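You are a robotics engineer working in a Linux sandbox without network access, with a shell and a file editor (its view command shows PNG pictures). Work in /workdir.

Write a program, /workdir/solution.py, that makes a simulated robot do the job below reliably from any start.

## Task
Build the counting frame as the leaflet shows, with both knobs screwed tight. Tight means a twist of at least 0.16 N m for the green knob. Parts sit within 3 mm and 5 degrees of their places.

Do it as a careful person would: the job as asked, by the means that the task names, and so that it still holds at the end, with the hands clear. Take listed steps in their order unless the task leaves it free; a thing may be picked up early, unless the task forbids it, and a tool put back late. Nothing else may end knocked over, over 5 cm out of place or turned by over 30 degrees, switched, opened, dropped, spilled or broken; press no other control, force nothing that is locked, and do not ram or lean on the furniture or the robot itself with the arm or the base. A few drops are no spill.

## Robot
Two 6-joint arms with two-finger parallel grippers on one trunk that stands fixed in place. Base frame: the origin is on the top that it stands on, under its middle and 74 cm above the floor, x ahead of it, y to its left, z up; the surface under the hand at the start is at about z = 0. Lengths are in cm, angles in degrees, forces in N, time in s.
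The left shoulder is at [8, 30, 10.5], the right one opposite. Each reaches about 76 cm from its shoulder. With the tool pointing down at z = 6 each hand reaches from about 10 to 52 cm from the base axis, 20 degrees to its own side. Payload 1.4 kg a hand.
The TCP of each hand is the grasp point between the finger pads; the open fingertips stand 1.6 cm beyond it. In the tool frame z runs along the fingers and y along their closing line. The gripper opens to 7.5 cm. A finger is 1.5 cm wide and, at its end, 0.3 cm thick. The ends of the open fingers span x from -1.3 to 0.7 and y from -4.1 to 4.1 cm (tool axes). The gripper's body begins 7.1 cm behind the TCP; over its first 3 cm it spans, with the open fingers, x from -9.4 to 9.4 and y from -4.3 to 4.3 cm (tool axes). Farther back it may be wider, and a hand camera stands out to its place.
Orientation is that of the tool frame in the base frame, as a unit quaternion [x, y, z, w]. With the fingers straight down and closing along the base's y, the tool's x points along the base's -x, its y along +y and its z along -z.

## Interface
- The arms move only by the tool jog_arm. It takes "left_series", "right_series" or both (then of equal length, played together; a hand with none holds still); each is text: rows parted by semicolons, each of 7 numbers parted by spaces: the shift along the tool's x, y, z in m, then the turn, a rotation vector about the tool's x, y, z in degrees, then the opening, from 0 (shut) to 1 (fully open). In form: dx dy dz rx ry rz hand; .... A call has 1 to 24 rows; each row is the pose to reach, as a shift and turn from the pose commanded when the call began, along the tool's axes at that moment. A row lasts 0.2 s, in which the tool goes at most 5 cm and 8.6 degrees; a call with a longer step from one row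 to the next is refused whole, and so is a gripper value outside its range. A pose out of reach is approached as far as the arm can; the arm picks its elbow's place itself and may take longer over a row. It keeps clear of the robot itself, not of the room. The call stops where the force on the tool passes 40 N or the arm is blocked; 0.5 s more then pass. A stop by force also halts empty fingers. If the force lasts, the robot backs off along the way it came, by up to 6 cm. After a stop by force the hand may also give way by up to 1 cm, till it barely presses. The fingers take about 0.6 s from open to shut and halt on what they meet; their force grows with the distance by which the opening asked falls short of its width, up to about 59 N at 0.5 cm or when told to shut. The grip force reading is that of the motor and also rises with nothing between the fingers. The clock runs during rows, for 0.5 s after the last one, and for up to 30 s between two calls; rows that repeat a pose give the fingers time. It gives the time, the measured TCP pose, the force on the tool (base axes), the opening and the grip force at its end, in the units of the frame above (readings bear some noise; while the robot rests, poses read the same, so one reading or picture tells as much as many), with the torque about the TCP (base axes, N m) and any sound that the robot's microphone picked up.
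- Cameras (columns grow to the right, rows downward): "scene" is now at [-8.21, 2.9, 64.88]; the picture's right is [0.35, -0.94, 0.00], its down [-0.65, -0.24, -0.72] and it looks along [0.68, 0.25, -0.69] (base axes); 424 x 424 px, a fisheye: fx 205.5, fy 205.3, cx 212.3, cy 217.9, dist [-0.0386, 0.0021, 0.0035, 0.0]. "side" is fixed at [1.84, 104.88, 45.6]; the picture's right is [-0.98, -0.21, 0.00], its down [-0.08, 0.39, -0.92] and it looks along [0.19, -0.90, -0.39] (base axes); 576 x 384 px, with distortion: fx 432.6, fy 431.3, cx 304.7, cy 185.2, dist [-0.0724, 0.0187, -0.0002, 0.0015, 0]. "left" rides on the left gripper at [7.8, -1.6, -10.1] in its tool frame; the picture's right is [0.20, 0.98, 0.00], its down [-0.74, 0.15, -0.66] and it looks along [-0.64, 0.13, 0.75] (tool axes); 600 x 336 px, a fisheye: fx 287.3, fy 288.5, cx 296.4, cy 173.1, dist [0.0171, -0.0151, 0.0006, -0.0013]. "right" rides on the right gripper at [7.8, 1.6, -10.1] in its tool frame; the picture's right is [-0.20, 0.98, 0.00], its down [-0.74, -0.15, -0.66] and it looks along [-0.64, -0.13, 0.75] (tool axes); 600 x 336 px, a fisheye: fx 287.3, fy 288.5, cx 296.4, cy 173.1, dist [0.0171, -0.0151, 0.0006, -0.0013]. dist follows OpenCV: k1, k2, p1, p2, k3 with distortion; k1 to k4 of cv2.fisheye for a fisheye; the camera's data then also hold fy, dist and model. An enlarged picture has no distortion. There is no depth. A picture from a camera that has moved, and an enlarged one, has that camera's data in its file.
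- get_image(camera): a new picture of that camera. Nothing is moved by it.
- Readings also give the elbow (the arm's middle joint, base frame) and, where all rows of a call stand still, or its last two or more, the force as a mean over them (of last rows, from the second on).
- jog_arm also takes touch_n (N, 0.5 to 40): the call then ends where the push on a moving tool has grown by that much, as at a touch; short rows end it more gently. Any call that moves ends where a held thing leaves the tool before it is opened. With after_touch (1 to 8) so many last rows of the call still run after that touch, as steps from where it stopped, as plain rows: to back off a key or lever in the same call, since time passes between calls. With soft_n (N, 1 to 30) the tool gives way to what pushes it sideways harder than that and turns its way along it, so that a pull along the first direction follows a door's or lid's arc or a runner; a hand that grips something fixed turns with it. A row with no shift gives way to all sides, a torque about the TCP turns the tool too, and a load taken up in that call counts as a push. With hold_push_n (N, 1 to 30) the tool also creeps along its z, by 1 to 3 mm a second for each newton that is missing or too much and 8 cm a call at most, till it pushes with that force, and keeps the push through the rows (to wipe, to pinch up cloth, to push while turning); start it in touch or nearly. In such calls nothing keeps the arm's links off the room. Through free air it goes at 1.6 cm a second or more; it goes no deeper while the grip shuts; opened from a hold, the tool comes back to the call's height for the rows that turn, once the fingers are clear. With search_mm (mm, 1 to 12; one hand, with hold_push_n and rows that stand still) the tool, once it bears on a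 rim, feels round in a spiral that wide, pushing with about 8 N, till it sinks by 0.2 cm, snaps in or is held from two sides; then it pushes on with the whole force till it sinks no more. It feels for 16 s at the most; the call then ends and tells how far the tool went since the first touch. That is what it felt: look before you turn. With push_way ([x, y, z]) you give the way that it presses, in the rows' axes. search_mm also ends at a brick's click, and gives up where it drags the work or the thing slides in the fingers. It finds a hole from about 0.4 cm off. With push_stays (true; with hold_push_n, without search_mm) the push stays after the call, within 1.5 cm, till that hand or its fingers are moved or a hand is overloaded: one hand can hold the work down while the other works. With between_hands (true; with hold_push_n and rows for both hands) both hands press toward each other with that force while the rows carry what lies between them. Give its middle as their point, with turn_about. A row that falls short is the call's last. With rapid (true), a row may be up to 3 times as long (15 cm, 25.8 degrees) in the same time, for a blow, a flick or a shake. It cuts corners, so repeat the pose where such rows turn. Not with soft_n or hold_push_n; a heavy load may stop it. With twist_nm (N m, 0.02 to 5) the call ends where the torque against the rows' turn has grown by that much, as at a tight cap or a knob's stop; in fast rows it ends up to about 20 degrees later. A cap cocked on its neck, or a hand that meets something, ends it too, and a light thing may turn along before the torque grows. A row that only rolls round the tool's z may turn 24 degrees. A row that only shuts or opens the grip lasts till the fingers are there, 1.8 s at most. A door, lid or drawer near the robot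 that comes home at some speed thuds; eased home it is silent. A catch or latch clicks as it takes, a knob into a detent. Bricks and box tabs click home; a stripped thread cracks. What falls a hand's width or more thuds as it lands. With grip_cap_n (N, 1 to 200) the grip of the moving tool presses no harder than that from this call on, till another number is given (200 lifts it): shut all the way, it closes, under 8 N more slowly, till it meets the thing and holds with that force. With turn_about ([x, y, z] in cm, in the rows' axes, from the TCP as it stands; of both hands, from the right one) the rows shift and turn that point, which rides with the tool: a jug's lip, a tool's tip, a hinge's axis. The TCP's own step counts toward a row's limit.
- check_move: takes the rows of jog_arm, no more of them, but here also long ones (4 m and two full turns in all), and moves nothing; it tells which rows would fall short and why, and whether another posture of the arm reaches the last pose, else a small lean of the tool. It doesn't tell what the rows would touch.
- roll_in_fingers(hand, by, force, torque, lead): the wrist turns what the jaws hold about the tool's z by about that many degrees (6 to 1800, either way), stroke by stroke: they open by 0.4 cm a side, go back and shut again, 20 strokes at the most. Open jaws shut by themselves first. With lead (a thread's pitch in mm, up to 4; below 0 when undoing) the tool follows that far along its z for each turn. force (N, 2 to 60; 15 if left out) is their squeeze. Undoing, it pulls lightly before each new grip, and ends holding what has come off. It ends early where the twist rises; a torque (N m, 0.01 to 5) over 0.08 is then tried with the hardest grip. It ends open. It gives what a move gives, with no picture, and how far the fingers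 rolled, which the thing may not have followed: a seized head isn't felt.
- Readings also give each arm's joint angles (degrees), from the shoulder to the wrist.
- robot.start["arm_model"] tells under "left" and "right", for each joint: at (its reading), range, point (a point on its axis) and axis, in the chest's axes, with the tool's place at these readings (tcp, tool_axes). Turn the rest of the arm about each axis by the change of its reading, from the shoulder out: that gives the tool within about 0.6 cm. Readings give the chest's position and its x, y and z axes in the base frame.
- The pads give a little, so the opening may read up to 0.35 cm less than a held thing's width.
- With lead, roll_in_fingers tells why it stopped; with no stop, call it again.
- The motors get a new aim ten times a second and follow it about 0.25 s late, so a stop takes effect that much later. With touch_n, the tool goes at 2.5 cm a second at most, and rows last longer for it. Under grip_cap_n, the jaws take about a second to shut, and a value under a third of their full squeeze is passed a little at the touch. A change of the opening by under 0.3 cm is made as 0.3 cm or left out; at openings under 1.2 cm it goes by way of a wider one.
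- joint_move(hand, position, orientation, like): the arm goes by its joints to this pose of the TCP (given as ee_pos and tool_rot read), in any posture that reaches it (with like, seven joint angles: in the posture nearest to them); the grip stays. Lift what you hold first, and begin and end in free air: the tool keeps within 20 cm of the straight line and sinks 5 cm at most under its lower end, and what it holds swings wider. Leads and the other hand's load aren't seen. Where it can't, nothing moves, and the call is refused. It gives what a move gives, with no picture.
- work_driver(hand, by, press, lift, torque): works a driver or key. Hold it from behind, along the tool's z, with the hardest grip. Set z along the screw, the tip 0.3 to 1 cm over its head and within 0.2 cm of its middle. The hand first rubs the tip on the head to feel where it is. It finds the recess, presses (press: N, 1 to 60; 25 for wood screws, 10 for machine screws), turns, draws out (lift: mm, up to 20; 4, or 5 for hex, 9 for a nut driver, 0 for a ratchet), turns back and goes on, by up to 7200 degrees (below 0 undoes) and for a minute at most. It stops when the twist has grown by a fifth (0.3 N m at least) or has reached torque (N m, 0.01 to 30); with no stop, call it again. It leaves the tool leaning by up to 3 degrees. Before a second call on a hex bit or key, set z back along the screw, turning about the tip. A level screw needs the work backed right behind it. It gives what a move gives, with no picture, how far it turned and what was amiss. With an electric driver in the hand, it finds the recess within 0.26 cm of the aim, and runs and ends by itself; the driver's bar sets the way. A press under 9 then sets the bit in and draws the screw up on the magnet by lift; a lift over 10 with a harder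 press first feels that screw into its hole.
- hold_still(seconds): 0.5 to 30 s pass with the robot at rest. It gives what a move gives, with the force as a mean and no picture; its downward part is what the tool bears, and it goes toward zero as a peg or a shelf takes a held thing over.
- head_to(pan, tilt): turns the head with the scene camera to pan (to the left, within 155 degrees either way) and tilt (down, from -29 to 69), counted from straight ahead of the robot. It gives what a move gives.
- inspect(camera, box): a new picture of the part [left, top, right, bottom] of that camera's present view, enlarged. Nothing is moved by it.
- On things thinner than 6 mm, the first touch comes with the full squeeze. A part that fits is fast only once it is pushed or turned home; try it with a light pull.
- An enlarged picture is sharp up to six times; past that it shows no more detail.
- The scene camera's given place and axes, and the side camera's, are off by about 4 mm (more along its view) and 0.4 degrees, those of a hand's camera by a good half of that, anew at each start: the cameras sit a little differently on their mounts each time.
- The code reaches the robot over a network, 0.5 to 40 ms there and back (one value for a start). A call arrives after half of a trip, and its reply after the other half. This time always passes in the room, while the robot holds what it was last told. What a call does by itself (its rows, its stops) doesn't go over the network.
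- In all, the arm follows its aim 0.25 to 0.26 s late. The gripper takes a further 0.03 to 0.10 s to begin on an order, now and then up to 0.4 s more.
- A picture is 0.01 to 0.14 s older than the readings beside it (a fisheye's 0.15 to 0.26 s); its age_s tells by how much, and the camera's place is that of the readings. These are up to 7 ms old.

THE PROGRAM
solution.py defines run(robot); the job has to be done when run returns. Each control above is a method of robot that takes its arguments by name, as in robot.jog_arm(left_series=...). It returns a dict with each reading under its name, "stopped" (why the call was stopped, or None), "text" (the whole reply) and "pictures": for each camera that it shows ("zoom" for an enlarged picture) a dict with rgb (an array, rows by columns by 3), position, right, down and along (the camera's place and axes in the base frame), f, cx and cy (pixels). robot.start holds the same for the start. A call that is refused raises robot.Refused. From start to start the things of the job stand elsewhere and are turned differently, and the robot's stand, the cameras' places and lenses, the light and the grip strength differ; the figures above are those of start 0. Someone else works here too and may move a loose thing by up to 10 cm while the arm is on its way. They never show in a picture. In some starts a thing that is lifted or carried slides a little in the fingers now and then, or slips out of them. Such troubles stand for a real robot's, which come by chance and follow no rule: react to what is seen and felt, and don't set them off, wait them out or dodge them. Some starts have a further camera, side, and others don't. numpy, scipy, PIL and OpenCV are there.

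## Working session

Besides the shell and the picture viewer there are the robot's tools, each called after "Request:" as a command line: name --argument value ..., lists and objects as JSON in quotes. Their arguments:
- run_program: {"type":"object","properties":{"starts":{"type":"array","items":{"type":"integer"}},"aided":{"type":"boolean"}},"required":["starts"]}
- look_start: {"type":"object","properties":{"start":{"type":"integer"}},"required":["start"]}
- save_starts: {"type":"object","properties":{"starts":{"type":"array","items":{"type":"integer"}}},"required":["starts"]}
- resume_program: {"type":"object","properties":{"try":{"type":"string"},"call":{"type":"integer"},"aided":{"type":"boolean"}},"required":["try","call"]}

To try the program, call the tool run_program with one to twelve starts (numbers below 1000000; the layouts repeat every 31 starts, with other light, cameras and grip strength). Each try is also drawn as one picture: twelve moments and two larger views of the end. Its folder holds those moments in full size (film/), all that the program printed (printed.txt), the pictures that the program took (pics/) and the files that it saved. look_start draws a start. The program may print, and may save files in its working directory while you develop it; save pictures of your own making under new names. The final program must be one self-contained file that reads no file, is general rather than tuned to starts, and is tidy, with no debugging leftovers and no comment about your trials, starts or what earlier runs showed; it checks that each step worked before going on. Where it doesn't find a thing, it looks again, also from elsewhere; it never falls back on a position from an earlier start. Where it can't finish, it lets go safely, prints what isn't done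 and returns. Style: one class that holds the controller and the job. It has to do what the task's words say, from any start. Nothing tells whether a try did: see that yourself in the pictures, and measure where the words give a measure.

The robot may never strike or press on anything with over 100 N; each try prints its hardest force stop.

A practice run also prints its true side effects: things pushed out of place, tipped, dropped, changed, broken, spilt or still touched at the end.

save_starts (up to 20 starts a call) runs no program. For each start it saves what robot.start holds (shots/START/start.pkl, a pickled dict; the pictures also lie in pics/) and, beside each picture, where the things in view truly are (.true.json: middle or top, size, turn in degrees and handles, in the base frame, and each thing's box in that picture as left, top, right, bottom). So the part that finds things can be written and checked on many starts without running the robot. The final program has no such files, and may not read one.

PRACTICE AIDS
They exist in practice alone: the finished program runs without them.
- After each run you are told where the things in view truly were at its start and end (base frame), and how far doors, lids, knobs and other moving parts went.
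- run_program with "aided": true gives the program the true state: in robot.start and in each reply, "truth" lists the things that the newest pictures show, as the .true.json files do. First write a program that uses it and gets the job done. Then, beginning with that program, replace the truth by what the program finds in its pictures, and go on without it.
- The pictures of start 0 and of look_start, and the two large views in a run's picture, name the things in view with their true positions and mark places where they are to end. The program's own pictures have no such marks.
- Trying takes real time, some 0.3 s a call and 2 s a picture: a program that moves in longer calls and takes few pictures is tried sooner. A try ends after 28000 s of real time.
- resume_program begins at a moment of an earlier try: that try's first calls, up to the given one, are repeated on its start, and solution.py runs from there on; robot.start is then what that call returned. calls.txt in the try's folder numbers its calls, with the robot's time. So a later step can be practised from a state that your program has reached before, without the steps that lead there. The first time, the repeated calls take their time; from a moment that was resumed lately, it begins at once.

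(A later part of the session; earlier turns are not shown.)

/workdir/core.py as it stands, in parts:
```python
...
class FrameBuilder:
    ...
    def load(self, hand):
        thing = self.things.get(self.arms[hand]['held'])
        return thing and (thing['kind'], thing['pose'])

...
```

```bash
cd /workdir; cat src/h_job.py
```

```text
    # ---- The steps -----------------------------------------------------------------------

    def on_base(self, x, z):
        return self.where('base') @ pose([x, 0, z])

    def seat(self, hand, x, z, spread):
        """Lets go of the held part, which is now on the base."""
        name = self.arms[hand]['held']
        self.release(hand, 'base')
        self.put(name, self.things[name]['kind'], pose([x, 0, z]), spread, 'base')
        self.loosen('base', CREEP)

    def share_rods(self, holes):
        """The least cost of taking the loose rods to some holes, and the rod that then goes to the first."""
        takes = {rod: self.options('rod', self.where(rod), rod)[1] for rod in self.loose('rod')}
        puts = [self.options('rod', self.on_base(x, HOLE_FLOOR))[1] for x in holes]
        return min((np.mean([min(self.cheapest('rod', takes[rod] + put)[1], 99) for rod, put in zip(order, puts)]), order[0])
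                   for order in permutations(takes))

    def empty_holes(self):
        return [x for _, _, x in ROWS if not self.fitted('rod', x=x)]

    def fit_rod(self, x):
        rods = self.loose('rod')
        if rods and all(self.things[rod]['parent'] is None for rod in rods):
            rods = [self.share_rods(self.empty_holes())[1]]
        hand = self.fetch(rods, self.options('rod', self.on_base(x, HOLE_FLOOR))[1])
        name, plan = self.arms[hand]['held'], self.best_put(hand, self.on_base(x, HOLE_FLOOR))
        self.slide_in(hand, lambda: self.on_base(x, PLATE_TOP), plan, [[0, 0, 0]])
        self.glide(hand, self.tool_for(hand, self.on_base(x, HOLE_FLOOR - 0.1), plan), 0.3)
        self.seat(hand, x, HOLE_FLOOR, [0.03, 0.03, 0.03, 0.7, 0.7, 0])
        self.back_off(hand)
        self.check_fitted(hand, name)

    def thread_bead(self, colour, x):
        rod = self.fitted('rod', x=x)[0]

        def over_rod(height):
            return pose(carry(self.where(rod), [0, 0, ROD_LENGTH + height]))

        hand = self.fetch(self.loose(colour), self.options(colour, over_rod(-0.6))[1])
        name, plan = self.arms[hand]['held'], self.best_put(hand, over_rod(-0.6))
        self.slide_in(hand, lambda: over_rod(BEAD_HEIGHT / 2), plan, [[0, 0, -BEAD_HEIGHT / 2]])
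        self.glide(hand, self.tool_for(hand, over_rod(-0.6), plan), 0.4)
        self.seat(hand, x, PLATE_TOP + (len(self.fitted(colour)) + 0.5) * BEAD_HEIGHT, [0.1, 0.1, 0.05, 0, 0, 0])
        self.loosen(rod, [0, 0, 0, 0.7, 0.7, 0])
        self.back_off(hand)
        self.check_fitted(hand, name)

    def fit_rail(self):
        hand = self.fetch(self.loose('rail'), self.options('rail', self.on_base(0, POST_TOP + 0.3))[1])
        plan = self.best_put(hand, self.on_base(0, POST_TOP + 0.3))
        self.slide_in(hand, lambda: self.on_base(0, STUD_TOP), plan, [[-POST_X, 0, 0], [POST_X, 0, 0]])
        self.glide(hand, self.tool_for(hand, self.on_base(0, POST_TOP - 0.3), plan), 0.25)
        self.look(hand)
        self.seat(hand, 0, POST_TOP, [0.03, 0.03, 0.05, 0, 0, 0.2])
        self.back_off(hand)
        self.check_fitted(hand, 'rail')

    def check_fitted(self, hand, name):
        self.look(hand)

    def swing(self, hand, point, grip, azimuths, **options):
        """Turns the hand about the vertical through a point."""
        return self.follow(hand, self.solve(hand, upright(point, azimuths) @ grip)[0], **options)

    def start_knob(self, x):
        hand = self.fetch(self.loose('knob'), self.arc_costs(self.on_base(x, KNOB_SEATED)[:3, 3]))
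        name = self.arms[hand]['held']
        grip = inverse(self.things[name]['pose'])
        grip = upright([0, 0, 0], 90 - heading(grip[:3, 1])) @ grip
        azimuths = self.arc(hand, self.on_base(x, KNOB_SEATED + 0.5)[:3, 3], grip)

        def touching():
            return self.on_base(x, STUD_TOP + KNOB_HEIGHT / 2)

        def screw_on(angle, lever):
            self.nod(hand, angle + 0.6 / lever)
            point = touching()[:3, 3]
            self.swing(hand, point - 1.2 * UP, grip, azimuths[1:])
            self.loosen('base', CREEP)
            self.confirm(self.picture(hand), {name: SLIDE, 'base': NUDGE})
            if self.where(name)[2, 3] < point[2] - 0.28:
                return True
            self.swing(hand, point + 0.5 * UP, grip, np.append(azimuths[-1], azimuths[::-1]))
            return False

        plan = upright(touching()[:3, 3], azimuths[0]) @ grip if len(azimuths) > 8 else None
        self.enter(hand, touching, plan, [[0, 0, -KNOB_HEIGHT / 2]], screw_on)
        point = self.where(name)[:3, 3]
        self.swing(hand, point, grip, azimuths[-1:])
        self.seat(hand, x, point[2], [0.02, 0.02, 0.08, 0, 0, 0])
        self.swing(hand, point, grip, azimuths[:len(azimuths) // 2:-1])
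        self.back_off(hand)
        self.check_fitted(hand, name)

    def tighten(self, x):
        name = self.fitted('knob', x=x)[0]

        def centre():
            return self.where(name)[:3, 3]

        (side, choice), cost = self.cheapest('knob', 5 * self.arc_costs(centre(), name))
        if not np.isfinite(cost):
            raise Trouble(f'no hand can turn the {name}')
        hand, grip = HANDS[side], HANDLING['knob']['grips'][choice]
        azimuths = self.arc(hand, centre(), grip, name)
        azimuths = azimuths[:len(azimuths) // 2 + 1]
        self.approach(hand, name, upright(centre(), azimuths[-1]) @ grip)
        idle = [0.12] * 3
        for _ in range(50):
            last, azimuths = azimuths[-1], self.arc(hand, centre(), grip, name)
            if len(azimuths) < 7:
                raise Trouble(f'the {hand} hand has no room to turn the {name}')
            self.swing(hand, centre(), grip, np.linspace(last, azimuths[0], len(azimuths))[1:])
            self.loosen('base', CREEP)
            self.confirm(self.picture(hand), {'base': NUDGE})
            posture = self.solve(hand, upright(centre(), azimuths[0]) @ grip)[0][0]
            if self.astray(hand, posture, [centre()]) > 0.15:
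                self.settle(hand, posture, [centre()], 0.12)
            self.shut(hand, name)
            point, near_seat = centre(), centre()[2] < KNOB_SEATED + 0.25
            for part in np.array_split(azimuths[1:], len(azimuths) // 3 if near_seat else 2):
                self.swing(hand, point - 0.9 * UP, grip, part, twist_nm=0.3)
                twist = self.reading[hand + '_torque'][2]
                if twist > np.median(idle) + TIGHT:
                    self.tight.add(x)
                    break
                idle.append(twist)
            azimuths = azimuths[azimuths >= part[-1]]
            self.swing(hand, point, grip, azimuths[-1:])
            self.set_opening(hand, HANDLING['knob']['opening'])
            sunk = THREAD_PITCH * (azimuths[0] - azimuths[-1]) / 360
            self.things[name]['pose'] = pose([x, 0, max(self.things[name]['pose'][2, 3] - sunk, KNOB_SEATED)])
            self.loosen(name, [0, 0, 0.02, 0, 0, 0])
            if x in self.tight:
                break
        self.confirm(self.picture(hand), {'base': NUDGE})
        middle = heading(centre() - self.arms[hand]['points'][0])
        azimuths = self.arc(hand, centre(), grip, name)
        self.swing(hand, centre(), grip, np.linspace(part[-1], np.median(azimuths), 10))
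        self.back_off(hand)
        if x not in self.tight:
            raise Trouble(f'the {name} does not get tight')

    # ---- The job -------------------------------------------------------------------------

    def steps_left(self):
        """What is still to be done, in order: a description, a method and its arguments for each step."""
        steps = [('a rod', self.fit_rod, x) for x in self.empty_holes()]
        for colour, count, x in ROWS:
            steps += [(f'a {colour} bead', self.thread_bead, colour, x)] * (count - len(self.fitted(colour)))
        if not self.fitted('rail'):
            steps.append(('the top rail', self.fit_rail))
        for x in (-POST_X, POST_X):
            if not self.fitted('knob', x=x):
                steps.append(('a knob', self.start_knob, x))
            if x not in self.tight:
                steps.append(('tightening a knob', self.tighten, x))
        return steps

    def toil(self):
        """The cost of the hardest fitting still to come, with the base where it stands."""
        def costs():
            for x in (-POST_X, POST_X):
                yield self.cheapest('knob', self.arc_costs(self.on_base(x, KNOB_SEATED)[:3, 3]))[1]
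            yield self.cheapest('rail', self.options('rail', self.on_base(0, POST_TOP + 0.3))[1])[1]
            for colour, count, x in ROWS:
                if len(self.fitted(colour)) < count:
                    yield self.cheapest(colour, self.options(colour, self.on_base(x, HOLE_FLOOR + ROD_LENGTH - 0.6))[1])[1]
            if self.empty_holes() and self.loose('rod'):
                yield self.share_rods(self.empty_holes())[0]

        worst = 0
        for cost in costs():
            worst = max(worst, cost)
            if worst > 20:
                break
        return worst

    def shift_base(self):
        """Slides the base by one of its posts to a nearby place at which the arms can do the work, if they cannot here."""
        here, start = self.toil(), self.where('base')
        if here < 4:
            return
        moves = lattice(range(-12, 13, 2), range(-12, 13, 2), range(-45, 46, 15))
        parts, grips = np.linspace(0, 1, 9)[:, None], HANDLING['base']['grips']
        best, tried = (here, None), 0
        for dx, dy, yaw in moves[np.argsort(np.linalg.norm(moves * [1, 1, 0.2], axis=1))]:
            frames = pose(start[:3, 3] + parts * [dx, dy, 0], turn(parts * yaw * UP) @ start[:3, :3])
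            gaps = self.room('base', frames)
            if gaps[-1] < 1.5 or gaps.min() < min(gaps[0], 1.2) - 0.2:
                continue
            self.things['base']['pose'] = frames[-1]
            toil = self.toil()
            self.things['base']['pose'] = start
            if toil < best[0]:
                rows = np.concatenate([frames[::2] @ grips[:, None], start @ grips[:, None] @ pose([0, 0, -4.5])], 1)
                costs = np.array([self.rate(hand, rows, HANDLING['base']['opening'], ('base',)) for hand in HANDS])
                if np.isfinite(costs.min()):
                    best = (toil, (frames, *np.unravel_index(costs.argmin(), costs.shape)))
            tried += 1
            if best[0] < 2.3 + tried / 100 or tried > 200:
                break
        if best[1] is None:
            return
        frames, side, choice = best[1]
        hand = HANDS[side]
        self.approach(hand, 'base', start @ grips[choice])
        self.shut(hand, 'base')
        tools = frames @ inverse(start) @ self.where(hand)
        self.follow(hand, self.subdivide(hand, list(self.solve(hand, tools, self.true_angles(hand))[0]), 0.8))
        self.put('base', 'base', frames[-1] @ inverse(start) @ self.where('base'), [0.5, 0.5, 0, 0, 0, 3])
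        self.set_opening(hand, HANDLING['base']['opening'])
        self.back_off(hand)
        self.survey()

    def rise(self, hand):
        """Lifts a hand straight up from among the things, leaning it outward as far as the wrist needs."""
        frame = self.where(hand)
        for height, tilt in ((18, 8), (24, 22)):
            self.glide(hand, pose([*frame[:2, 3], height], tool_rotation(heading(frame[:3, 1]) - 90, tilt)), 1.5, rest=0)

    def withdraw(self, hand):
        """Gets a hand clear of what it was working on. It keeps a part that it carries."""
        arm = self.arms[hand]
        if np.abs(self.true_angles(hand) - PARKED).max() < 10:
            return
        if not arm['held'] and arm['opening'] < 1:
            self.set_opening(hand, min(self.width(hand) + 2, FULL_OPENING))
        for goal in (pose(LIFT * UP) @ self.where(hand), self.where(hand) @ pose([0, 0, -3]))[::1 if arm['held'] else -1]:
            if self.solve(hand, goal, self.true_angles(hand))[1][0] > -2:
                self.glide(hand, goal)
                return

    def build(self):
        for hand in HANDS:
            self.track(self.picture(hand), [hand + ' finger+', hand + ' finger-'])
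            self.rise(hand)
        self.work()

    def work(self, surveyed=False):
        setbacks = 0
        while self.steps_left() and setbacks < 6:
            try:
                if not surveyed:
                    for hand in HANDS:
                        self.withdraw(hand)
                    self.survey()
                    if not self.fitted('rail') and not any(arm['held'] for arm in self.arms.values()):
                        self.shift_base()
                    surveyed = True
                _, step, *arguments = self.steps_left()[0]
                step(*arguments)
                setbacks = 0
            except Trouble as trouble:
                print(f'Looking again: {trouble}.')
                setbacks, surveyed = setbacks + 1, False
        for hand in HANDS:
            self.withdraw(hand)
            self.park(hand)
        left = [description for description, *_ in self.steps_left()]
        print('Not done: ' + ', '.join(left) + '.' if left else 'The counting frame is built.')
```

```bash
cd /workdir/runs/022_start0; head -30 printed.txt | cut -c1-220; echo ...; grep -n "^==" printed.txt; sed -n 530,580p calls.txt | cut -c1-200
```

```text
  [1] see left f287 
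  [2] glide [0.03 0.07 0.11] rot [ 0.  -0.3 -0.1] F [0.3, 0.3, -2.7]
  [3] glide [0.04 0.09 0.22] rot [ 0.1 -0.3 -0. ] F [2.0, 0.6, -1.3]
  [4] see right f287 
  [5] glide [ 0.03 -0.05  0.14] rot [ 0.  -0.3 -0.1] F [-0.4, -0.1, -2.2]
  [6] glide [-0.09 -0.08  0.17] rot [-0.  -0.1 -0.3] F [0.0, -1.9, -2.4]
  [8] travel left  [-140.   16.   60.   80.   89.   -1.] 3.5
  [10] travel right  [-140.   15.   61.   79.   89.   -0.] 3.2
  [20] see scene f206 base:0.55/109 [ 0.1  -0.04  0.  ]
  [20] see scene f409 base:0.63/42 [-0.06  0.04  0.  ]
  [20] see scene f466 base:0.79/175 [ 0.05 -0.15  0.  ]
  [20] see scene f387 
  [20] see scene f521 base:0.69/57 [-0.01  0.    0.  ]
  [20] see scene f582 base:0.81/196 [ 0.04 -0.01 -0.  ]
  [20] see scene f493 
  [22] travel right  [-0.  0. 63. 84. 90.  1.] 3.7
  [23] see right f287 
  [24] see right f287 
  [26] travel right  [-140.   15.   61.   80.   89.   -0.] 2.9
  [28] travel left  [-0. -0. 63. 84. 90.  2.] 2.3
  [29] see left f287 
  [30] see left f287 
  [32] travel left  [-140.   15.   61.   80.   90.   -1.] 2.5
  [34] travel right  [-40.   0.  63.  84.  90.   0.] 2.2
  [35] see right f287 
  [36] see right f287 
  [38] travel right  [-140.   15.   61.   80.   91.   -0.] 1.9
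  [40] travel left  [-40.  -0.  64.  84.  90.   1.] 1.9
  [41] see left f287 
  [42] see left f287 
...
58:== shift_base() real 62: call 57 t=120.5
60:== fit_rod(-5.0,) real 64: call 57 t=120.5
92:== fit_rod(0.0,) real 105: call 94 t=177.5
126:== fit_rod(5.0,) real 155: call 131 t=233.9
155:== thread_bead('red', -5.0) real 196: call 161 t=286.4
189:== thread_bead('red', -5.0) real 241: call 197 t=349.4
219:== thread_bead('yellow', 0.0) real 278: call 226 t=393.3
252:== thread_bead('yellow', 0.0) real 320: call 259 t=441.4
284:== thread_bead('yellow', 0.0) real 363: call 290 t=486.4
317:== thread_bead('blue', 5.0) real 404: call 325 t=541.4
343:== thread_bead('blue', 5.0) real 441: call 355 t=590.6
373:== thread_bead('blue', 5.0) real 483: call 386 t=640.2
406:== thread_bead('blue', 5.0) real 531: call 420 t=691.7
443:== fit_rail() real 585: call 458 t=750.5
477:== start_knob(-9.8,) real 634: call 492 t=797.4
507:== tighten(-9.8,) real 702: call 531 t=867.8
624:== start_knob(9.8,) real 1289: call 725 t=1226.9
653:== tighten(9.8,) real 1360: call 763 t=1297.4
530 867.8 s jog_arm
531 867.8 s get_image
532 873.8 s jog_arm
533 877.7 s jog_arm
534 883.2 s jog_arm
535 888.5 s jog_arm
536 890.1 s jog_arm
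537 890.1 s get_image
538 892.0 s jog_arm
539 892.0 s get_image
540 893.9 s jog_arm
541 897.0 s jog_arm
542 900.2 s jog_arm
543 905.0 s jog_arm
544 905.0 s get_image
545 908.7 s jog_arm
546 910.1 s jog_arm
547 912.8 s jog_arm
548 915.5 s jog_arm
549 916.5 s jog_arm
550 917.4 s jog_arm
551 922.1 s jog_arm
552 922.1 s get_image
553 925.9 s jog_arm
554 927.3 s jog_arm
555 930.1 s jog_arm
556 932.8 s jog_arm
557 933.7 s jog_arm
558 934.6 s jog_arm
559 939.5 s jog_arm
560 939.5 s get_image
561 941.2 s jog_arm
562 944.3 s jog_arm
563 947.0 s jog_arm
564 948.0 s jog_arm
565 949.1 s jog_arm
566 953.8 s jog_arm
567 953.9 s get_image
568 955.4 s jog_arm
569 958.9 s jog_arm
570 961.6 s jog_arm
571 962.6 s jog_arm
572 963.5 s jog_arm
573 968.2 s jog_arm
574 968.2 s get_image
575 972.0 s jog_arm
576 972.9 s jog_arm
577 975.6 s jog_arm
578 978.3 s jog_arm
579 979.2 s jog_arm
580 980.2 s jog_arm
```

```bash
cd /workdir/runs/022_start0; python3 - <<'E'
import pickle,numpy as np,os,glob,collections
log=pickle.load(open('log.pkl','rb'))
t=0
stat=collections.defaultdict(lambda:[0,0.,0])
for n,name,k,r in log:
    dt=r.get('t',t)-t; t=r.get('t',t)
    ph='survey' if n<=57 else 'rods' if n<=197 else 'beads' if n<=458 else 'rail' if n<=492 else 'tight' if (531<n<=725 or n>763) else 'knob'
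    rows=sum(len(v.split(';')) for a,v in k.items() if a.endswith('series'))
    s=stat[ph,name,'twist_nm' in k]; s[0]+=1; s[1]+=dt; s[2]+=rows
for k,v in stat.items(): print(k,v)
print(t)
E
ls -la --time-style=full-iso pics | sed -n 250,290p
```

```text
('survey', 'get_image', False) [16, 0.0, 0]
('survey', 'jog_arm', False) [32, 118.30000000000001, 475]
('survey', 'head_to', False) [1, 1.1999999999999993, 0]
('survey', 'hold_still', False) [1, 1.0, 0]
('survey', 'inspect', False) [7, 0.0, 0]
('rods', 'jog_arm', False) [80, 226.29999999999998, 787]
('rods', 'get_image', False) [36, 0.0, 0]
('rods', 'inspect', False) [22, 0.0, 0]
('rods', 'head_to', False) [1, 1.5999999999999943, 0]
('rods', 'hold_still', False) [1, 1.0, 0]
('beads', 'jog_arm', False) [147, 398.1, 1392]
('beads', 'get_image', False) [70, 0.0, 0]
('beads', 'inspect', False) [42, 0.0, 0]
('beads', 'head_to', False) [1, 2.0, 0]
('beads', 'hold_still', False) [1, 1.0, 0]
('rail', 'jog_arm', False) [18, 46.89999999999998, 156]
('rail', 'get_image', False) [10, 0.0, 0]
('rail', 'inspect', False) [6, 0.0, 0]
('knob', 'jog_arm', False) [45, 134.5999999999999, 501]
('knob', 'get_image', False) [20, 0.0, 0]
('knob', 'inspect', False) [8, 0.0, 0]
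('knob', 'head_to', False) [2, 4.200000000000159, 0]
('knob', 'hold_still', False) [2, 2.099999999999909, 0]
('tight', 'jog_arm', False) [194, 460.8000000000003, 1561]
('tight', 'get_image', False) [42, 0.0, 0]
('tight', 'jog_arm', True) [154, 259.5999999999998, 857]
1658.7
-rw-r--r-- 1 agent agent    192 1970-01-01 00:00:00.000000000 +0000 318_zoom.json
-rw-r--r-- 1 agent agent 463657 1970-01-01 00:00:00.000000000 +0000 318_zoom.png
-rw-r--r-- 1 agent agent    198 1970-01-01 00:00:00.000000000 +0000 319_zoom.json
-rw-r--r-- 1 agent agent 244741 1970-01-01 00:00:00.000000000 +0000 319_zoom.png
-rw-r--r-- 1 agent agent    272 1970-01-01 00:00:00.000000000 +0000 321_left.json
-rw-r--r-- 1 agent agent 322639 1970-01-01 00:00:00.000000000 +0000 321_left.png
-rw-r--r-- 1 agent agent    196 1970-01-01 00:00:00.000000000 +0000 322_zoom.json
-rw-r--r-- 1 agent agent 468227 1970-01-01 00:00:00.000000000 +0000 322_zoom.png
-rw-r--r-- 1 agent agent    198 1970-01-01 00:00:00.000000000 +0000 323_zoom.json
-rw-r--r-- 1 agent agent 244645 1970-01-01 00:00:00.000000000 +0000 323_zoom.png
-rw-r--r-- 1 agent agent    271 1970-01-01 00:00:00.000000000 +0000 328_left.json
-rw-r--r-- 1 agent agent 322658 1970-01-01 00:00:00.000000000 +0000 328_left.png
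-rw-r--r-- 1 agent agent    270 1970-01-01 00:00:00.000000000 +0000 331_left.json
-rw-r--r-- 1 agent agent 282312 1970-01-01 00:00:00.000000000 +0000 331_left.png
-rw-r--r-- 1 agent agent    268 1970-01-01 00:00:00.000000000 +0000 333_left.json
-rw-r--r-- 1 agent agent 281459 1970-01-01 00:00:00.000000000 +0000 333_left.png
-rw-r--r-- 1 agent agent    271 1970-01-01 00:00:00.000000000 +0000 338_left.json
-rw-r--r-- 1 agent agent 279728 1970-01-01 00:00:00.000000000 +0000 338_left.png
-rw-r--r-- 1 agent agent    271 1970-01-01 00:00:00.000000000 +0000 341_left.json
-rw-r--r-- 1 agent agent 279901 1970-01-01 00:00:00.000000000 +0000 341_left.png
-rw-r--r-- 1 agent agent    272 1970-01-01 00:00:00.000000000 +0000 344_left.json
-rw-r--r-- 1 agent agent 322927 1970-01-01 00:00:00.000000000 +0000 344_left.png
-rw-r--r-- 1 agent agent    273 1970-01-01 00:00:00.000000000 +0000 349_left.json
-rw-r--r-- 1 agent agent 323134 1970-01-01 00:00:00.000000000 +0000 349_left.png
-rw-r--r-- 1 agent agent    195 1970-01-01 00:00:00.000000000 +0000 350_zoom.json
-rw-r--r-- 1 agent agent 466598 1970-01-01 00:00:00.000000000 +0000 350_zoom.png
-rw-r--r-- 1 agent agent    198 1970-01-01 00:00:00.000000000 +0000 351_zoom.json
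-rw-r--r-- 1 agent agent 244829 1970-01-01 00:00:00.000000000 +0000 351_zoom.png
-rw-r--r-- 1 agent agent    271 1970-01-01 00:00:00.000000000 +0000 354_left.json
-rw-r--r-- 1 agent agent 321444 1970-01-01 00:00:00.000000000 +0000 354_left.png
-rw-r--r-- 1 agent agent    195 1970-01-01 00:00:00.000000000 +0000 355_zoom.json
-rw-r--r-- 1 agent agent 463916 1970-01-01 00:00:00.000000000 +0000 355_zoom.png
-rw-r--r-- 1 agent agent    198 1970-01-01 00:00:00.000000000 +0000 356_zoom.json
-rw-r--r-- 1 agent agent 244958 1970-01-01 00:00:00.000000000 +0000 356_zoom.png
-rw-r--r-- 1 agent agent    272 1970-01-01 00:00:00.000000000 +0000 358_left.json
-rw-r--r-- 1 agent agent 322346 1970-01-01 00:00:00.000000000 +0000 358_left.png
-rw-r--r-- 1 agent agent    193 1970-01-01 00:00:00.000000000 +0000 359_zoom.json
-rw-r--r-- 1 agent agent 465615 1970-01-01 00:00:00.000000000 +0000 359_zoom.png
-rw-r--r-- 1 agent agent    198 1970-01-01 00:00:00.000000000 +0000 360_zoom.json
-rw-r--r-- 1 agent agent 244945 1970-01-01 00:00:00.000000000 +0000 360_zoom.png
-rw-r--r-- 1 agent agent    271 1970-01-01 00:00:00.000000000 +0000 365_left.json
```

```bash
cd /workdir/runs/022_start0; sed -n 30,60p printed.txt | cut -c1-220; sed -n 507,626p printed.txt | cut -c1-200 | sed -n '1,14p;85,120p'
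```

```text
  [42] see left f287 
  [44] travel left  [-140.   15.   61.   79.   90.   -1.] 2.0
  [46] travel right  [35.  1. 62. 84. 89.  1.] 2.3
  [47] see right f287 base:0.65/17 [0.21 0.04 0.  ]
  [48] see right f287 base:0.65/17 [ 0. -0.  0.]
  [50] travel right  [-141.   15.   62.   77.   91.   -0.] 3.1
  [52] travel left  [35. -0. 62. 84. 89.  1.] 2.6
  [53] see left f287 
  [54] see left f287 
  [56] travel left  [-140.   15.   62.   76.   93.   -4.] 2.3
  [57] see scene f825 base:0.80/275 [ 0.02 -0.01 -0.  ]
SURVEY wanting []
     base: true [20.0, -1.2, 9.3] yaw 74.0 tilt 0 | est-true [-0.2  -0.47 -0.  ] lean 0.0
     rail: true [37.8, 20.9, 0.9] yaw -75.0 tilt 0 | est-true [-0.38 -0.38 -0.05] lean 0.0
     rod 1: true [34.8, -7.2, 8.5] yaw -99.0 tilt 0 | est-true [-0.21 -0.36 -0.1 ] lean 0.2
     rod 2: true [35.4, -2.8, 8.5] yaw -99.0 tilt 0 | est-true [-0.04 -0.32 -0.06] lean 0.5
     red 1: true [24.2, 50.7, 1.8] yaw -105.0 tilt 0 | est-true [-0.37 -0.41 -0.  ] lean 0.0
     red 2: true [16.4, 46.1, 1.8] yaw -105.0 tilt 0 | est-true [-0.38 -0.36  0.  ] lean 0.0
     yellow 1: true [28.8, 42.9, 1.8] yaw -105.0 tilt 0 | est-true [-0.42 -0.43  0.  ] lean 0.0
     yellow 2: true [19.7, 58.5, 1.8] yaw -105.0 tilt 0 | est-true [-0.45 -0.43  0.  ] lean 0.0
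     yellow 3: true [25.9, 56.9, 1.8] yaw -105.0 tilt 0 | est-true [-0.46 -0.43  0.  ] lean 0.0
     blue 1: true [22.6, 44.5, 1.8] yaw -105.0 tilt 0 | est-true [-0.39 -0.39  0.  ] lean 0.0
     blue 2: true [30.4, 49.0, 1.8] yaw -105.0 tilt 0 | est-true [-0.38 -0.34  0.  ] lean 0.0
     blue 3: true [18.1, 52.3, 1.8] yaw -105.0 tilt 0 | est-true [-0.46 -0.39  0.  ] lean 0.0
     blue 4: true [32.1, 55.2, 1.8] yaw -105.0 tilt 0 | est-true [-0.47 -0.32  0.  ] lean 0.0
     knob 1: true [16.0, 20.3, 1.2] yaw 100.0 tilt 0 | est-true [-0.35 -0.51  0.  ] lean 0.0
     knob 2: true [37.0, -17.0, 1.2] yaw 162.0 tilt 0 | est-true [-0.23 -0.4   0.  ] lean 0.0
     rod 3: true [36.1, 1.7, 8.5] yaw -99.0 tilt 0 | est-true [-0.11 -0.35 -0.01] lean 0.7
== shift_base() real 62: call 57 t=120.5
  done base: true [20.0, -1.2, 9.3] yaw 74.0 tilt 0 | est-true [-0.2  -0.47 -0.  ] lean 0.0
== fit_rod(-5.0,) real 64: call 57 t=120.5
== tighten(-9.8,) real 702: call 531 t=867.8
APPROACH left knob 2 [16.9  -9.78 19.94] tilt 43
  [533] travel right  [-140.   13.   62.   77.   91.    0.] 3.4
  [536] travel left [-0.48 -0.39  0.06] rot [-0.7  1.5 -0.1] [77. -2. 87. 46. 91. -0.] 4.5
  [537] confirm ['base'] 0.63/11 | 0.64/12 [ 0.01 -0.02  0.  ]
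  [538] glide [ 0.03 -0.07  0.38] rot [-0.6  0.1  0.3] F [-1.1, 1.6, 2.0]
  [539] confirm ['base'] 0.66/14 | 0.68/13 [ 0.02 -0.    0.  ]
  [540] glide [-0.05 -0.18  0.21] rot [-0.6 -0.1  0.1] F [0.0, 0.2, 1.8]
  [542] settle x2 0.23 -> 0.09
  [542] at knob 2: true [17.2, -10.6, 19.3] yaw 146.0 tilt 0 | est-true [-0.06  0.02 -0.05] lean 0.0
  [544] confirm ['base'] 0.52/81 | 0.53/82 [-0.22 -0.01 -0.  ]
  [545] settle x1 0.29 -> 0.04
  [547] swing True [-21. -75.] M [-0.08, 0.28, 0.13] F [-0.6, -3.3, 5.2] z 19.24 true [17.2, -10.6, 19.3] yaw 89.0 tilt 0 | est-true [-0.1  -0.03 -0.06] lean 0.0 true [20.0, -1.2, 9.3] yaw 74.0 tilt 0
  [548] swing True [ -81. -135.] M [0.22, 0.1, 0.17] F [-4.3, 5.7, 0.3] z 19.24 true [17.1, -10.6, 19.3] yaw 30.0 tilt 1 | est-true [ 0.   -0.03 -0.06] lean 0.0 true [19.9, -1.2, 9.3] yaw 74.0 tilt 0 
  [676] swing True [-22. -34.] M [-0.08, 0.0, 0.11] F [-2.7, -4.9, 5.9] z 18.77 true [15.7, -10.4, 18.8] yaw -109.0 tilt 0 | est-true [ 0.16  0.18 -0.03] lean 0.0 true [19.5, -1.4, 9.3] yaw 67.0 tilt 
  [677] swing True [-40. -52.] M [-0.11, 0.05, 0.11] F [-1.7, -4.5, 5.6] z 18.77 true [15.7, -10.4, 18.8] yaw -126.0 tilt 0 | est-true [ 0.16  0.18 -0.03] lean 0.0 true [19.5, -1.4, 9.3] yaw 67.0 tilt
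  [678] swing True [-58. -70.] M [-0.07, 0.2, 0.1] F [0.1, -3.7, 5.0] z 18.77 true [15.7, -10.4, 18.8] yaw -144.0 tilt 0 | est-true [ 0.16  0.18 -0.03] lean 0.0 true [19.5, -1.4, 9.3] yaw 67.0 tilt 0 
  [679] swing True [-76. -88.] M [-0.18, 0.24, 0.12] F [-2.3, 4.5, 0.7] z 18.77 true [15.6, -10.4, 18.8] yaw -162.0 tilt 0 | est-true [ 0.26  0.18 -0.03] lean 0.0 true [19.5, -1.4, 9.3] yaw 67.0 tilt 
  [680] swing True [ -94. -106.] M [0.03, 0.18, 0.14] F [-2.5, 4.6, 0.1] z 18.77 true [15.6, -10.3, 18.8] yaw 180.0 tilt 0 | est-true [ 0.26  0.08 -0.03] lean 0.0 true [19.5, -1.4, 9.3] yaw 67.0 tilt 
  [681] swing True [-112. -124.] M [0.19, 0.06, 0.14] F [-3.8, 3.9, 0.2] z 18.77 true [15.5, -10.3, 18.8] yaw 162.0 tilt 1 | est-true [ 0.36  0.08 -0.03] lean 0.0 true [19.5, -1.3, 9.3] yaw 67.0 tilt 
  [682] swing True [-130. -136.] M [0.26, 0.05, 0.14] F [-5.2, 4.7, 0.3] z 18.77 true [15.6, -10.3, 18.8] yaw 150.0 tilt 0 | est-true [ 0.26  0.08 -0.03] lean 0.0 true [19.5, -1.3, 9.3] yaw 67.0 tilt 
  [686] confirm ['base'] 0.57/86 | 0.57/86 [-0.13  0.07  0.  ]
  [687] settle x1 0.26 -> 0.08
  [689] swing True [-22. -34.] M [-0.19, 0.0, 0.1] F [-3.3, -4.6, 5.4] z 18.73 true [15.6, -10.3, 18.8] yaw 131.0 tilt 0 | est-true [ 0.04  0.18 -0.07] lean 0.0 true [19.5, -1.3, 9.3] yaw 67.0 tilt 0 
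  [690] swing True [-40. -52.] M [-0.12, 0.09, 0.14] F [-0.4, -4.3, 4.6] z 18.73 true [15.6, -10.3, 18.8] yaw 114.0 tilt 0 | est-true [ 0.04  0.18 -0.07] lean 0.0 true [19.5, -1.3, 9.3] yaw 67.0 tilt 
  [691] swing True [-58. -70.] M [0.12, 0.25, 0.12] F [-0.4, -3.1, 5.7] z 18.73 true [15.6, -10.3, 18.8] yaw 96.0 tilt 0 | est-true [ 0.04  0.18 -0.07] lean 0.0 true [19.5, -1.3, 9.3] yaw 67.0 tilt 0 
  [692] swing True [-76. -88.] M [-0.15, 0.25, 0.13] F [-1.1, 5.6, -0.2] z 18.73 true [15.6, -10.3, 18.8] yaw 78.0 tilt 0 | est-true [ 0.04  0.18 -0.07] lean 0.0 true [19.4, -1.3, 9.3] yaw 67.0 tilt 0
  [693] swing True [ -94. -106.] M [0.17, 0.17, 0.15] F [-2.5, 4.9, 0.0] z 18.73 true [15.5, -10.3, 18.8] yaw 60.0 tilt 0 | est-true [ 0.14  0.18 -0.07] lean 0.0 true [19.4, -1.3, 9.3] yaw 67.0 tilt 0
  [694] swing True [-112. -124.] M [0.25, 0.09, 0.11] F [-2.9, 4.5, 0.1] z 18.73 true [15.4, -10.3, 18.8] yaw 42.0 tilt 1 | est-true [ 0.24  0.18 -0.07] lean 0.0 true [19.4, -1.3, 9.3] yaw 67.0 tilt 0
  [695] swing True [-130. -136.] M [0.26, 0.04, 0.1] F [-4.3, 5.0, 0.6] z 18.73 true [15.4, -10.3, 18.8] yaw 30.0 tilt 1 | est-true [ 0.24  0.18 -0.07] lean 0.0 true [19.4, -1.3, 9.3] yaw 67.0 tilt 1 
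  [699] confirm ['base'] 0.54/88 | 0.54/88 [-0.05 -0.07 -0.  ]
  [703] settle x4 0.18 -> 0.11
  [705] swing True [-22. -34.] M [-0.11, 0.03, 0.13] F [-2.8, -4.1, 5.3] z 18.69 true [15.6, -10.3, 18.7] yaw 12.0 tilt 0 | est-true [-0.09  0.15 -0.01] lean 0.0 true [19.4, -1.3, 9.3] yaw 67.0 tilt 0
  [706] swing True [-40. -52.] M [-0.12, 0.18, 0.08] F [-1.7, -3.5, 5.2] z 18.69 true [15.6, -10.3, 18.7] yaw -6.0 tilt 0 | est-true [-0.09  0.15 -0.01] lean 0.0 true [19.4, -1.3, 9.3] yaw 67.0 tilt 0
  [707] swing True [-58. -70.] M [-0.01, 0.36, 0.08] F [-0.1, -3.8, 5.2] z 18.69 true [15.5, -10.3, 18.7] yaw -23.0 tilt 0 | est-true [ 0.01  0.15 -0.01] lean 0.0 true [19.5, -1.4, 9.3] yaw 66.0 tilt 
  [708] swing True [-76. -88.] M [-0.05, 0.34, 0.12] F [-2.4, 6.0, 0.2] z 18.69 true [15.5, -10.4, 18.7] yaw -41.0 tilt 0 | est-true [ 0.01  0.25 -0.01] lean 0.0 true [19.5, -1.4, 9.3] yaw 66.0 tilt 0
  [709] swing True [ -94. -106.] M [0.08, 0.28, 0.11] F [-2.0, 6.0, -0.9] z 18.69 true [15.3, -10.3, 18.8] yaw -59.0 tilt 1 | est-true [ 0.21  0.15 -0.11] lean 0.0 true [19.5, -1.4, 9.3] yaw 66.0 tilt
  [710] swing True [-112. -124.] M [0.2, 0.15, 0.15] F [-3.1, 5.0, -0.2] z 18.69 true [15.2, -10.3, 18.8] yaw -77.0 tilt 1 | est-true [ 0.31  0.15 -0.11] lean 0.0 true [19.4, -1.4, 9.4] yaw 66.0 tilt 
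  [711] swing True [-130. -142.] M [0.24, 0.06, 0.13] F [-3.7, 5.9, 0.3] z 18.69 true [15.2, -10.3, 18.8] yaw -95.0 tilt 1 | est-true [ 0.31  0.15 -0.11] lean 0.0 true [19.4, -1.4, 9.4] yaw 66.0 tilt 
  [715] confirm ['base'] 0.56/86 | 0.56/86 [ 0.03 -0.11  0.  ]
  [717] swing True [-23. -35.] M [0.09, 0.08, 0.14] F [-1.7, -6.7, 5.4] z 18.68 true [15.4, -10.4, 18.7] yaw -112.0 tilt 0 | est-true [-0.    0.19 -0.02] lean 0.0 true [19.5, -1.5, 9.3] yaw 65.0 tilt 
  [718] swing True [-41. -53.] M [-0.07, 0.11, 0.2] F [-1.5, -5.8, 4.7] z 18.68 true [15.4, -10.4, 18.7] yaw -129.0 tilt 0 | est-true [-0.    0.19 -0.02] lean 0.0 true [19.5, -1.5, 9.3] yaw 65.0 tilt 
  [719] swing True [-59. -71.] M [0.04, 0.12, 0.31] F [-0.7, -4.0, 4.8] z 18.68 true [15.4, -10.4, 18.7] yaw -146.0 tilt 0 | est-true [-0.    0.19 -0.02] lean 0.0 true [19.5, -1.5, 9.3] yaw 65.0 tilt 
  [720] swing True [-77. -89.] M [-0.01, 0.09, 0.52] F [-4.0, 4.3, -0.4] z 18.68 true [15.4, -10.4, 18.7] yaw -161.0 tilt 0 | est-true [-0.    0.19 -0.02] lean 0.0 true [19.5, -1.5, 9.3] yaw 65.0 tilt
  [723] confirm ['base'] 0.73/21 | 0.74/21 [-0.07 -0.04 -0.  ]
  [725] glide [-0.1   0.1   0.16] rot [-0.3  0.3 -0.3] F [-1.1, -0.3, -3.2]
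  done knob 2: true [15.1, -10.1, 18.7] yaw -163.0 tilt 0 | est-true [ 0.18 -0.13 -0.04] lean 0.0
== start_knob(9.8,) real 1289: call 725 t=1226.9
APPROACH right knob 1 [15.92 19.45  1.89] tilt 43
  [728] travel left  [-139.   14.   61.   76.   93.   -4.] 5.5
```

```bash
cd /workdir/runs/022_start0; sed -n 653,800p printed.txt | cut -c1-190 | sed -n '1,8p;75,150p'
```

```text
== tighten(9.8,) real 1360: call 763 t=1297.4
APPROACH left knob 1 [23.15  8.04 20.05] tilt 35
  [766] travel right  [-140.   13.   61.   78.   91.    0.] 4.8
  [768] travel left [0.13 0.18 0.07] rot [-0.1  0.2  1.6] [ 55. -21.  97.  65.  94.   0.] 3.5
  [769] confirm ['base'] 0.69/43 | 0.69/43 [ 0.02 -0.   -0.  ]
  [770] glide [-0.05  0.1   0.24] rot [-0.5  0.2 -0.2] F [-0.1, 1.3, 2.6]
  [771] confirm ['base'] 0.66/53 | 0.68/53 [ 0.01 -0.01 -0.  ]
  [772] glide [0.08 0.13 0.23] rot [-0.4 -0.3  0. ] F [0.9, 0.2, 3.5]
  [889] swing True [-16. -28.] M [-0.12, -0.03, 0.15] F [-1.6, -1.6, 6.4] z 18.84 true [21.9, 9.7, 18.9] yaw -12.0 tilt 0 | est-true [-0.13 -0.05 -0.06] lean 0.0 true [19.6, 0.1, 9.3] yaw 76
  [890] swing True [-34. -46.] M [-0.19, 0.31, 0.16] F [0.5, -0.4, 6.2] z 18.84 true [21.9, 9.7, 18.9] yaw -29.0 tilt 0 | est-true [-0.13 -0.05 -0.06] lean 0.0 true [19.6, 0.1, 9.3] yaw 76.0
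  [891] swing True [-52. -64.] M [-0.25, 0.27, 0.13] F [-3.0, 3.4, -0.3] z 18.84 true [21.9, 9.7, 18.8] yaw -47.0 tilt 0 | est-true [-0.13 -0.05  0.04] lean 0.0 true [19.5, 0.2, 9.3] yaw 76.
  [892] swing True [-70. -82.] M [-0.13, 0.25, 0.15] F [-2.3, 1.7, 0.1] z 18.84 true [21.9, 9.7, 18.8] yaw -65.0 tilt 0 | est-true [-0.13 -0.05  0.04] lean 0.0 true [19.5, 0.2, 9.3] yaw 76.0
  [893] swing True [ -88. -100.] M [0.16, 0.17, 0.1] F [-2.8, 1.2, 1.1] z 18.84 true [21.8, 9.7, 18.9] yaw -83.0 tilt 1 | est-true [-0.03 -0.05 -0.06] lean 0.0 true [19.5, 0.2, 9.3] yaw 76.0
  [894] swing True [-106. -112.] M [0.23, 0.14, 0.14] F [-3.8, 0.8, 0.3] z 18.84 true [21.8, 9.7, 18.9] yaw -95.0 tilt 0 | est-true [-0.03 -0.05 -0.06] lean 0.0 true [19.5, 0.2, 9.3] yaw 76.
  [898] confirm ['base'] 0.53/27 | 0.53/27 [0.01 0.05 0.  ]
  [900] swing True [  2. -10.] M [0.05, -0.1, 0.11] F [-2.5, -2.7, 7.3] z 18.80 true [21.8, 9.8, 18.8] yaw -115.0 tilt 0 | est-true [-0.13 -0.07  0.  ] lean 0.0 true [19.6, 0.2, 9.3] yaw 77.
  [901] swing True [-16. -28.] M [-0.15, 0.06, 0.12] F [-2.0, -1.4, 6.8] z 18.80 true [21.8, 9.8, 18.8] yaw -132.0 tilt 0 | est-true [-0.13 -0.07  0.  ] lean 0.0 true [19.6, 0.2, 9.3] yaw 77
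  [902] swing True [-34. -46.] M [-0.18, 0.28, 0.11] F [-1.1, -1.2, 6.1] z 18.80 true [21.8, 9.8, 18.8] yaw -149.0 tilt 0 | est-true [-0.13 -0.07  0.  ] lean 0.0 true [19.6, 0.2, 9.3] yaw 77
  [903] swing True [-52. -64.] M [-0.21, 0.31, 0.14] F [-2.3, 2.7, 0.5] z 18.80 true [21.7, 9.8, 18.8] yaw -167.0 tilt 0 | est-true [-0.03 -0.07  0.  ] lean 0.0 true [19.6, 0.2, 9.3] yaw 77.
  [904] swing True [-70. -82.] M [-0.04, 0.27, 0.13] F [-3.0, 1.3, 0.5] z 18.80 true [21.7, 9.8, 18.8] yaw 175.0 tilt 0 | est-true [-0.03 -0.07  0.  ] lean 0.0 true [19.6, 0.2, 9.3] yaw 77.0
  [905] swing True [ -88. -100.] M [0.19, 0.24, 0.13] F [-2.9, 0.8, 1.6] z 18.80 true [21.7, 9.8, 18.8] yaw 157.0 tilt 0 | est-true [-0.03 -0.07  0.  ] lean 0.0 true [19.6, 0.2, 9.3] yaw 77.
  [906] swing True [-106. -112.] M [0.25, 0.19, 0.12] F [-2.5, 0.0, 0.8] z 18.80 true [21.7, 9.8, 18.8] yaw 145.0 tilt 0 | est-true [-0.03 -0.07  0.  ] lean 0.0 true [19.6, 0.2, 9.3] yaw 77.
  [910] confirm ['base'] 0.51/26 | 0.51/26 [0.09 0.08 0.  ]
  [911] settle x1 0.17 -> 0.03
  [913] swing True [  2. -10.] M [0.15, -0.07, 0.08] F [-3.7, -2.9, 7.9] z 18.76 true [21.8, 9.9, 18.8] yaw 125.0 tilt 0 | est-true [-0.18 -0.06 -0.04] lean 0.0 true [19.8, 0.3, 9.3] yaw 78.
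  [914] swing True [-16. -28.] M [-0.19, 0.06, 0.14] F [-2.2, -1.6, 6.5] z 18.76 true [21.8, 9.9, 18.8] yaw 108.0 tilt 0 | est-true [-0.18 -0.06 -0.04] lean 0.0 true [19.7, 0.3, 9.3] yaw 78.
  [915] swing True [-34. -46.] M [-0.2, 0.2, 0.11] F [-1.3, -0.6, 6.7] z 18.76 true [21.8, 9.9, 18.8] yaw 90.0 tilt 0 | est-true [-0.18 -0.06 -0.04] lean 0.0 true [19.7, 0.3, 9.3] yaw 78.0 t
  [916] swing True [-52. -64.] M [-0.13, 0.29, 0.12] F [-2.2, 2.2, -0.6] z 18.76 true [21.8, 9.9, 18.8] yaw 73.0 tilt 0 | est-true [-0.18 -0.06 -0.04] lean 0.0 true [19.7, 0.3, 9.3] yaw 78.0
  [917] swing True [-70. -82.] M [-0.06, 0.25, 0.14] F [-2.6, 1.9, 0.1] z 18.76 true [21.7, 9.9, 18.8] yaw 55.0 tilt 0 | est-true [-0.08 -0.06 -0.04] lean 0.0 true [19.6, 0.3, 9.3] yaw 78.0 
  [918] swing True [ -88. -100.] M [0.17, 0.21, 0.14] F [-2.9, 1.7, -0.4] z 18.76 true [21.6, 9.9, 18.8] yaw 37.0 tilt 0 | est-true [ 0.02 -0.06 -0.04] lean 0.0 true [19.6, 0.3, 9.3] yaw 78.
  [919] swing True [-106. -112.] M [0.24, 0.17, 0.13] F [-3.1, 2.3, 1.1] z 18.76 true [21.6, 9.9, 18.8] yaw 25.0 tilt 1 | est-true [ 0.02 -0.06 -0.04] lean 0.0 true [19.6, 0.3, 9.3] yaw 78.0
  [923] confirm ['base'] 0.50/26 | 0.50/26 [-0.    0.12  0.  ]
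  [924] settle x1 0.21 -> 0.06
  [926] swing True [  2. -10.] M [0.04, -0.11, 0.11] F [-3.0, -2.8, 7.0] z 18.73 true [21.7, 10.1, 18.8] yaw 5.0 tilt 0 | est-true [-0.23 -0.12 -0.07] lean 0.0 true [19.6, 0.5, 9.3] yaw 78.0
  [927] swing True [-16. -28.] M [-0.13, -0.01, 0.15] F [-2.4, -1.9, 5.1] z 18.73 true [21.6, 10.1, 18.8] yaw -12.0 tilt 0 | est-true [-0.13 -0.12 -0.07] lean 0.0 true [19.6, 0.5, 9.3] yaw 7
  [928] swing True [-34. -46.] M [-0.22, 0.25, 0.13] F [0.0, -1.2, 6.7] z 18.73 true [21.6, 10.1, 18.7] yaw -29.0 tilt 0 | est-true [-0.13 -0.12  0.03] lean 0.0 true [19.6, 0.5, 9.3] yaw 78.
  [929] swing True [-52. -64.] M [-0.25, 0.32, 0.11] F [-3.3, 4.0, 0.0] z 18.73 true [21.6, 10.1, 18.8] yaw -47.0 tilt 0 | est-true [-0.13 -0.12 -0.07] lean 0.0 true [19.5, 0.5, 9.3] yaw 78.
  [930] swing True [-70. -82.] M [-0.08, 0.21, 0.15] F [-3.0, 1.6, -0.3] z 18.73 true [21.5, 10.1, 18.8] yaw -65.0 tilt 0 | est-true [-0.03 -0.12 -0.07] lean 0.0 true [19.5, 0.5, 9.3] yaw 78
  [931] swing True [ -88. -100.] M [0.19, 0.18, 0.16] F [-3.5, 2.2, 1.4] z 18.73 true [21.5, 10.1, 18.8] yaw -83.0 tilt 0 | est-true [-0.03 -0.12 -0.07] lean 0.0 true [19.5, 0.5, 9.3] yaw 78
  [932] swing True [-106. -112.] M [0.27, 0.17, 0.13] F [-3.0, 1.1, 0.5] z 18.73 true [21.5, 10.1, 18.8] yaw -96.0 tilt 0 | est-true [-0.03 -0.12 -0.07] lean 0.0 true [19.5, 0.5, 9.3] yaw 78
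  [936] confirm ['base'] 0.50/26 | 0.50/26 [-0.03  0.14  0.  ]
  [937] settle x1 0.23 -> 0.05
  [939] swing True [ -4. -22.] M [-0.09, 0.03, 0.07] F [-2.4, -2.6, 6.9] z 18.70 true [21.4, 10.2, 18.7] yaw -121.0 tilt 0 | est-true [-0.03 -0.07 -0.  ] lean 0.0 true [19.4, 0.7, 9.3] yaw 7
  [940] swing True [-28. -40.] M [-0.11, 0.32, 0.12] F [-1.6, -0.8, 5.9] z 18.70 true [21.4, 10.2, 18.7] yaw -138.0 tilt 0 | est-true [-0.03 -0.07 -0.  ] lean 0.0 true [19.4, 0.7, 9.3] yaw 7
  [941] swing True [-46. -58.] M [-0.19, 0.31, 0.12] F [0.2, -0.2, 5.6] z 18.70 true [21.4, 10.2, 18.7] yaw -156.0 tilt 0 | est-true [-0.03 -0.07 -0.  ] lean 0.0 true [19.4, 0.6, 9.3] yaw 78
  [942] swing True [-64. -76.] M [-0.07, 0.28, 0.15] F [-2.2, 1.5, 0.0] z 18.70 true [21.3, 10.3, 18.7] yaw -175.0 tilt 0 | est-true [ 0.07 -0.17 -0.  ] lean 0.0 true [19.3, 0.7, 9.3] yaw 78
  [943] swing True [-82. -94.] M [0.11, 0.23, 0.13] F [-2.1, 1.5, 0.2] z 18.70 true [21.3, 10.3, 18.7] yaw 167.0 tilt 0 | est-true [ 0.07 -0.17 -0.  ] lean 0.0 true [19.3, 0.7, 9.3] yaw 78.0
  [944] swing True [-100. -112.] M [0.21, 0.14, 0.2] F [-2.6, 0.8, 0.4] z 18.70 true [21.3, 10.2, 18.7] yaw 148.0 tilt 0 | est-true [ 0.07 -0.07 -0.  ] lean 0.0 true [19.3, 0.7, 9.3] yaw 78.
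  [948] confirm ['base'] 0.49/28 | 0.50/28 [-0.02  0.15 -0.  ]
  [949] settle x1 0.22 -> 0.09
  [951] swing True [ -4. -22.] M [0.11, 0.05, 0.24] F [-2.8, -1.3, 8.0] z 18.68 true [21.5, 10.7, 18.7] yaw 124.0 tilt 0 | est-true [-0.19 -0.41 -0.02] lean 0.0 true [18.1, 1.5, 9.3] yaw 70.
  [952] swing True [-28. -40.] M [-0.14, 0.29, 0.33] F [-0.8, -0.1, 4.4] z 18.68 true [21.8, 10.7, 18.7] yaw 109.0 tilt 0 | est-true [-0.49 -0.41 -0.02] lean 0.0 true [17.9, 1.7, 9.3] yaw 66
  [953] swing True [-46. -58.] M [-0.02, 0.23, 0.58] F [-0.9, -1.8, 3.8] z 18.68 true [22.0, 10.2, 18.7] yaw 92.0 tilt 0 | est-true [-0.69  0.09 -0.02] lean 0.0 true [17.1, 1.7, 9.3] yaw 60.
  [956] confirm ['base'] 0.22/74 | 0.01/67 [0. 0. 0.]
Looking again: the base is not where it was.
  [957] glide [0.02 0.09 0.09] rot [-0.4  0.2  0.1] F [-2.6, -1.5, -3.0]
  [959] travel left  [-139.   14.   62.   76.   93.   -3.] 3.3
The counting frame is built.
real time 1937 calls 959 t 1658.7
```

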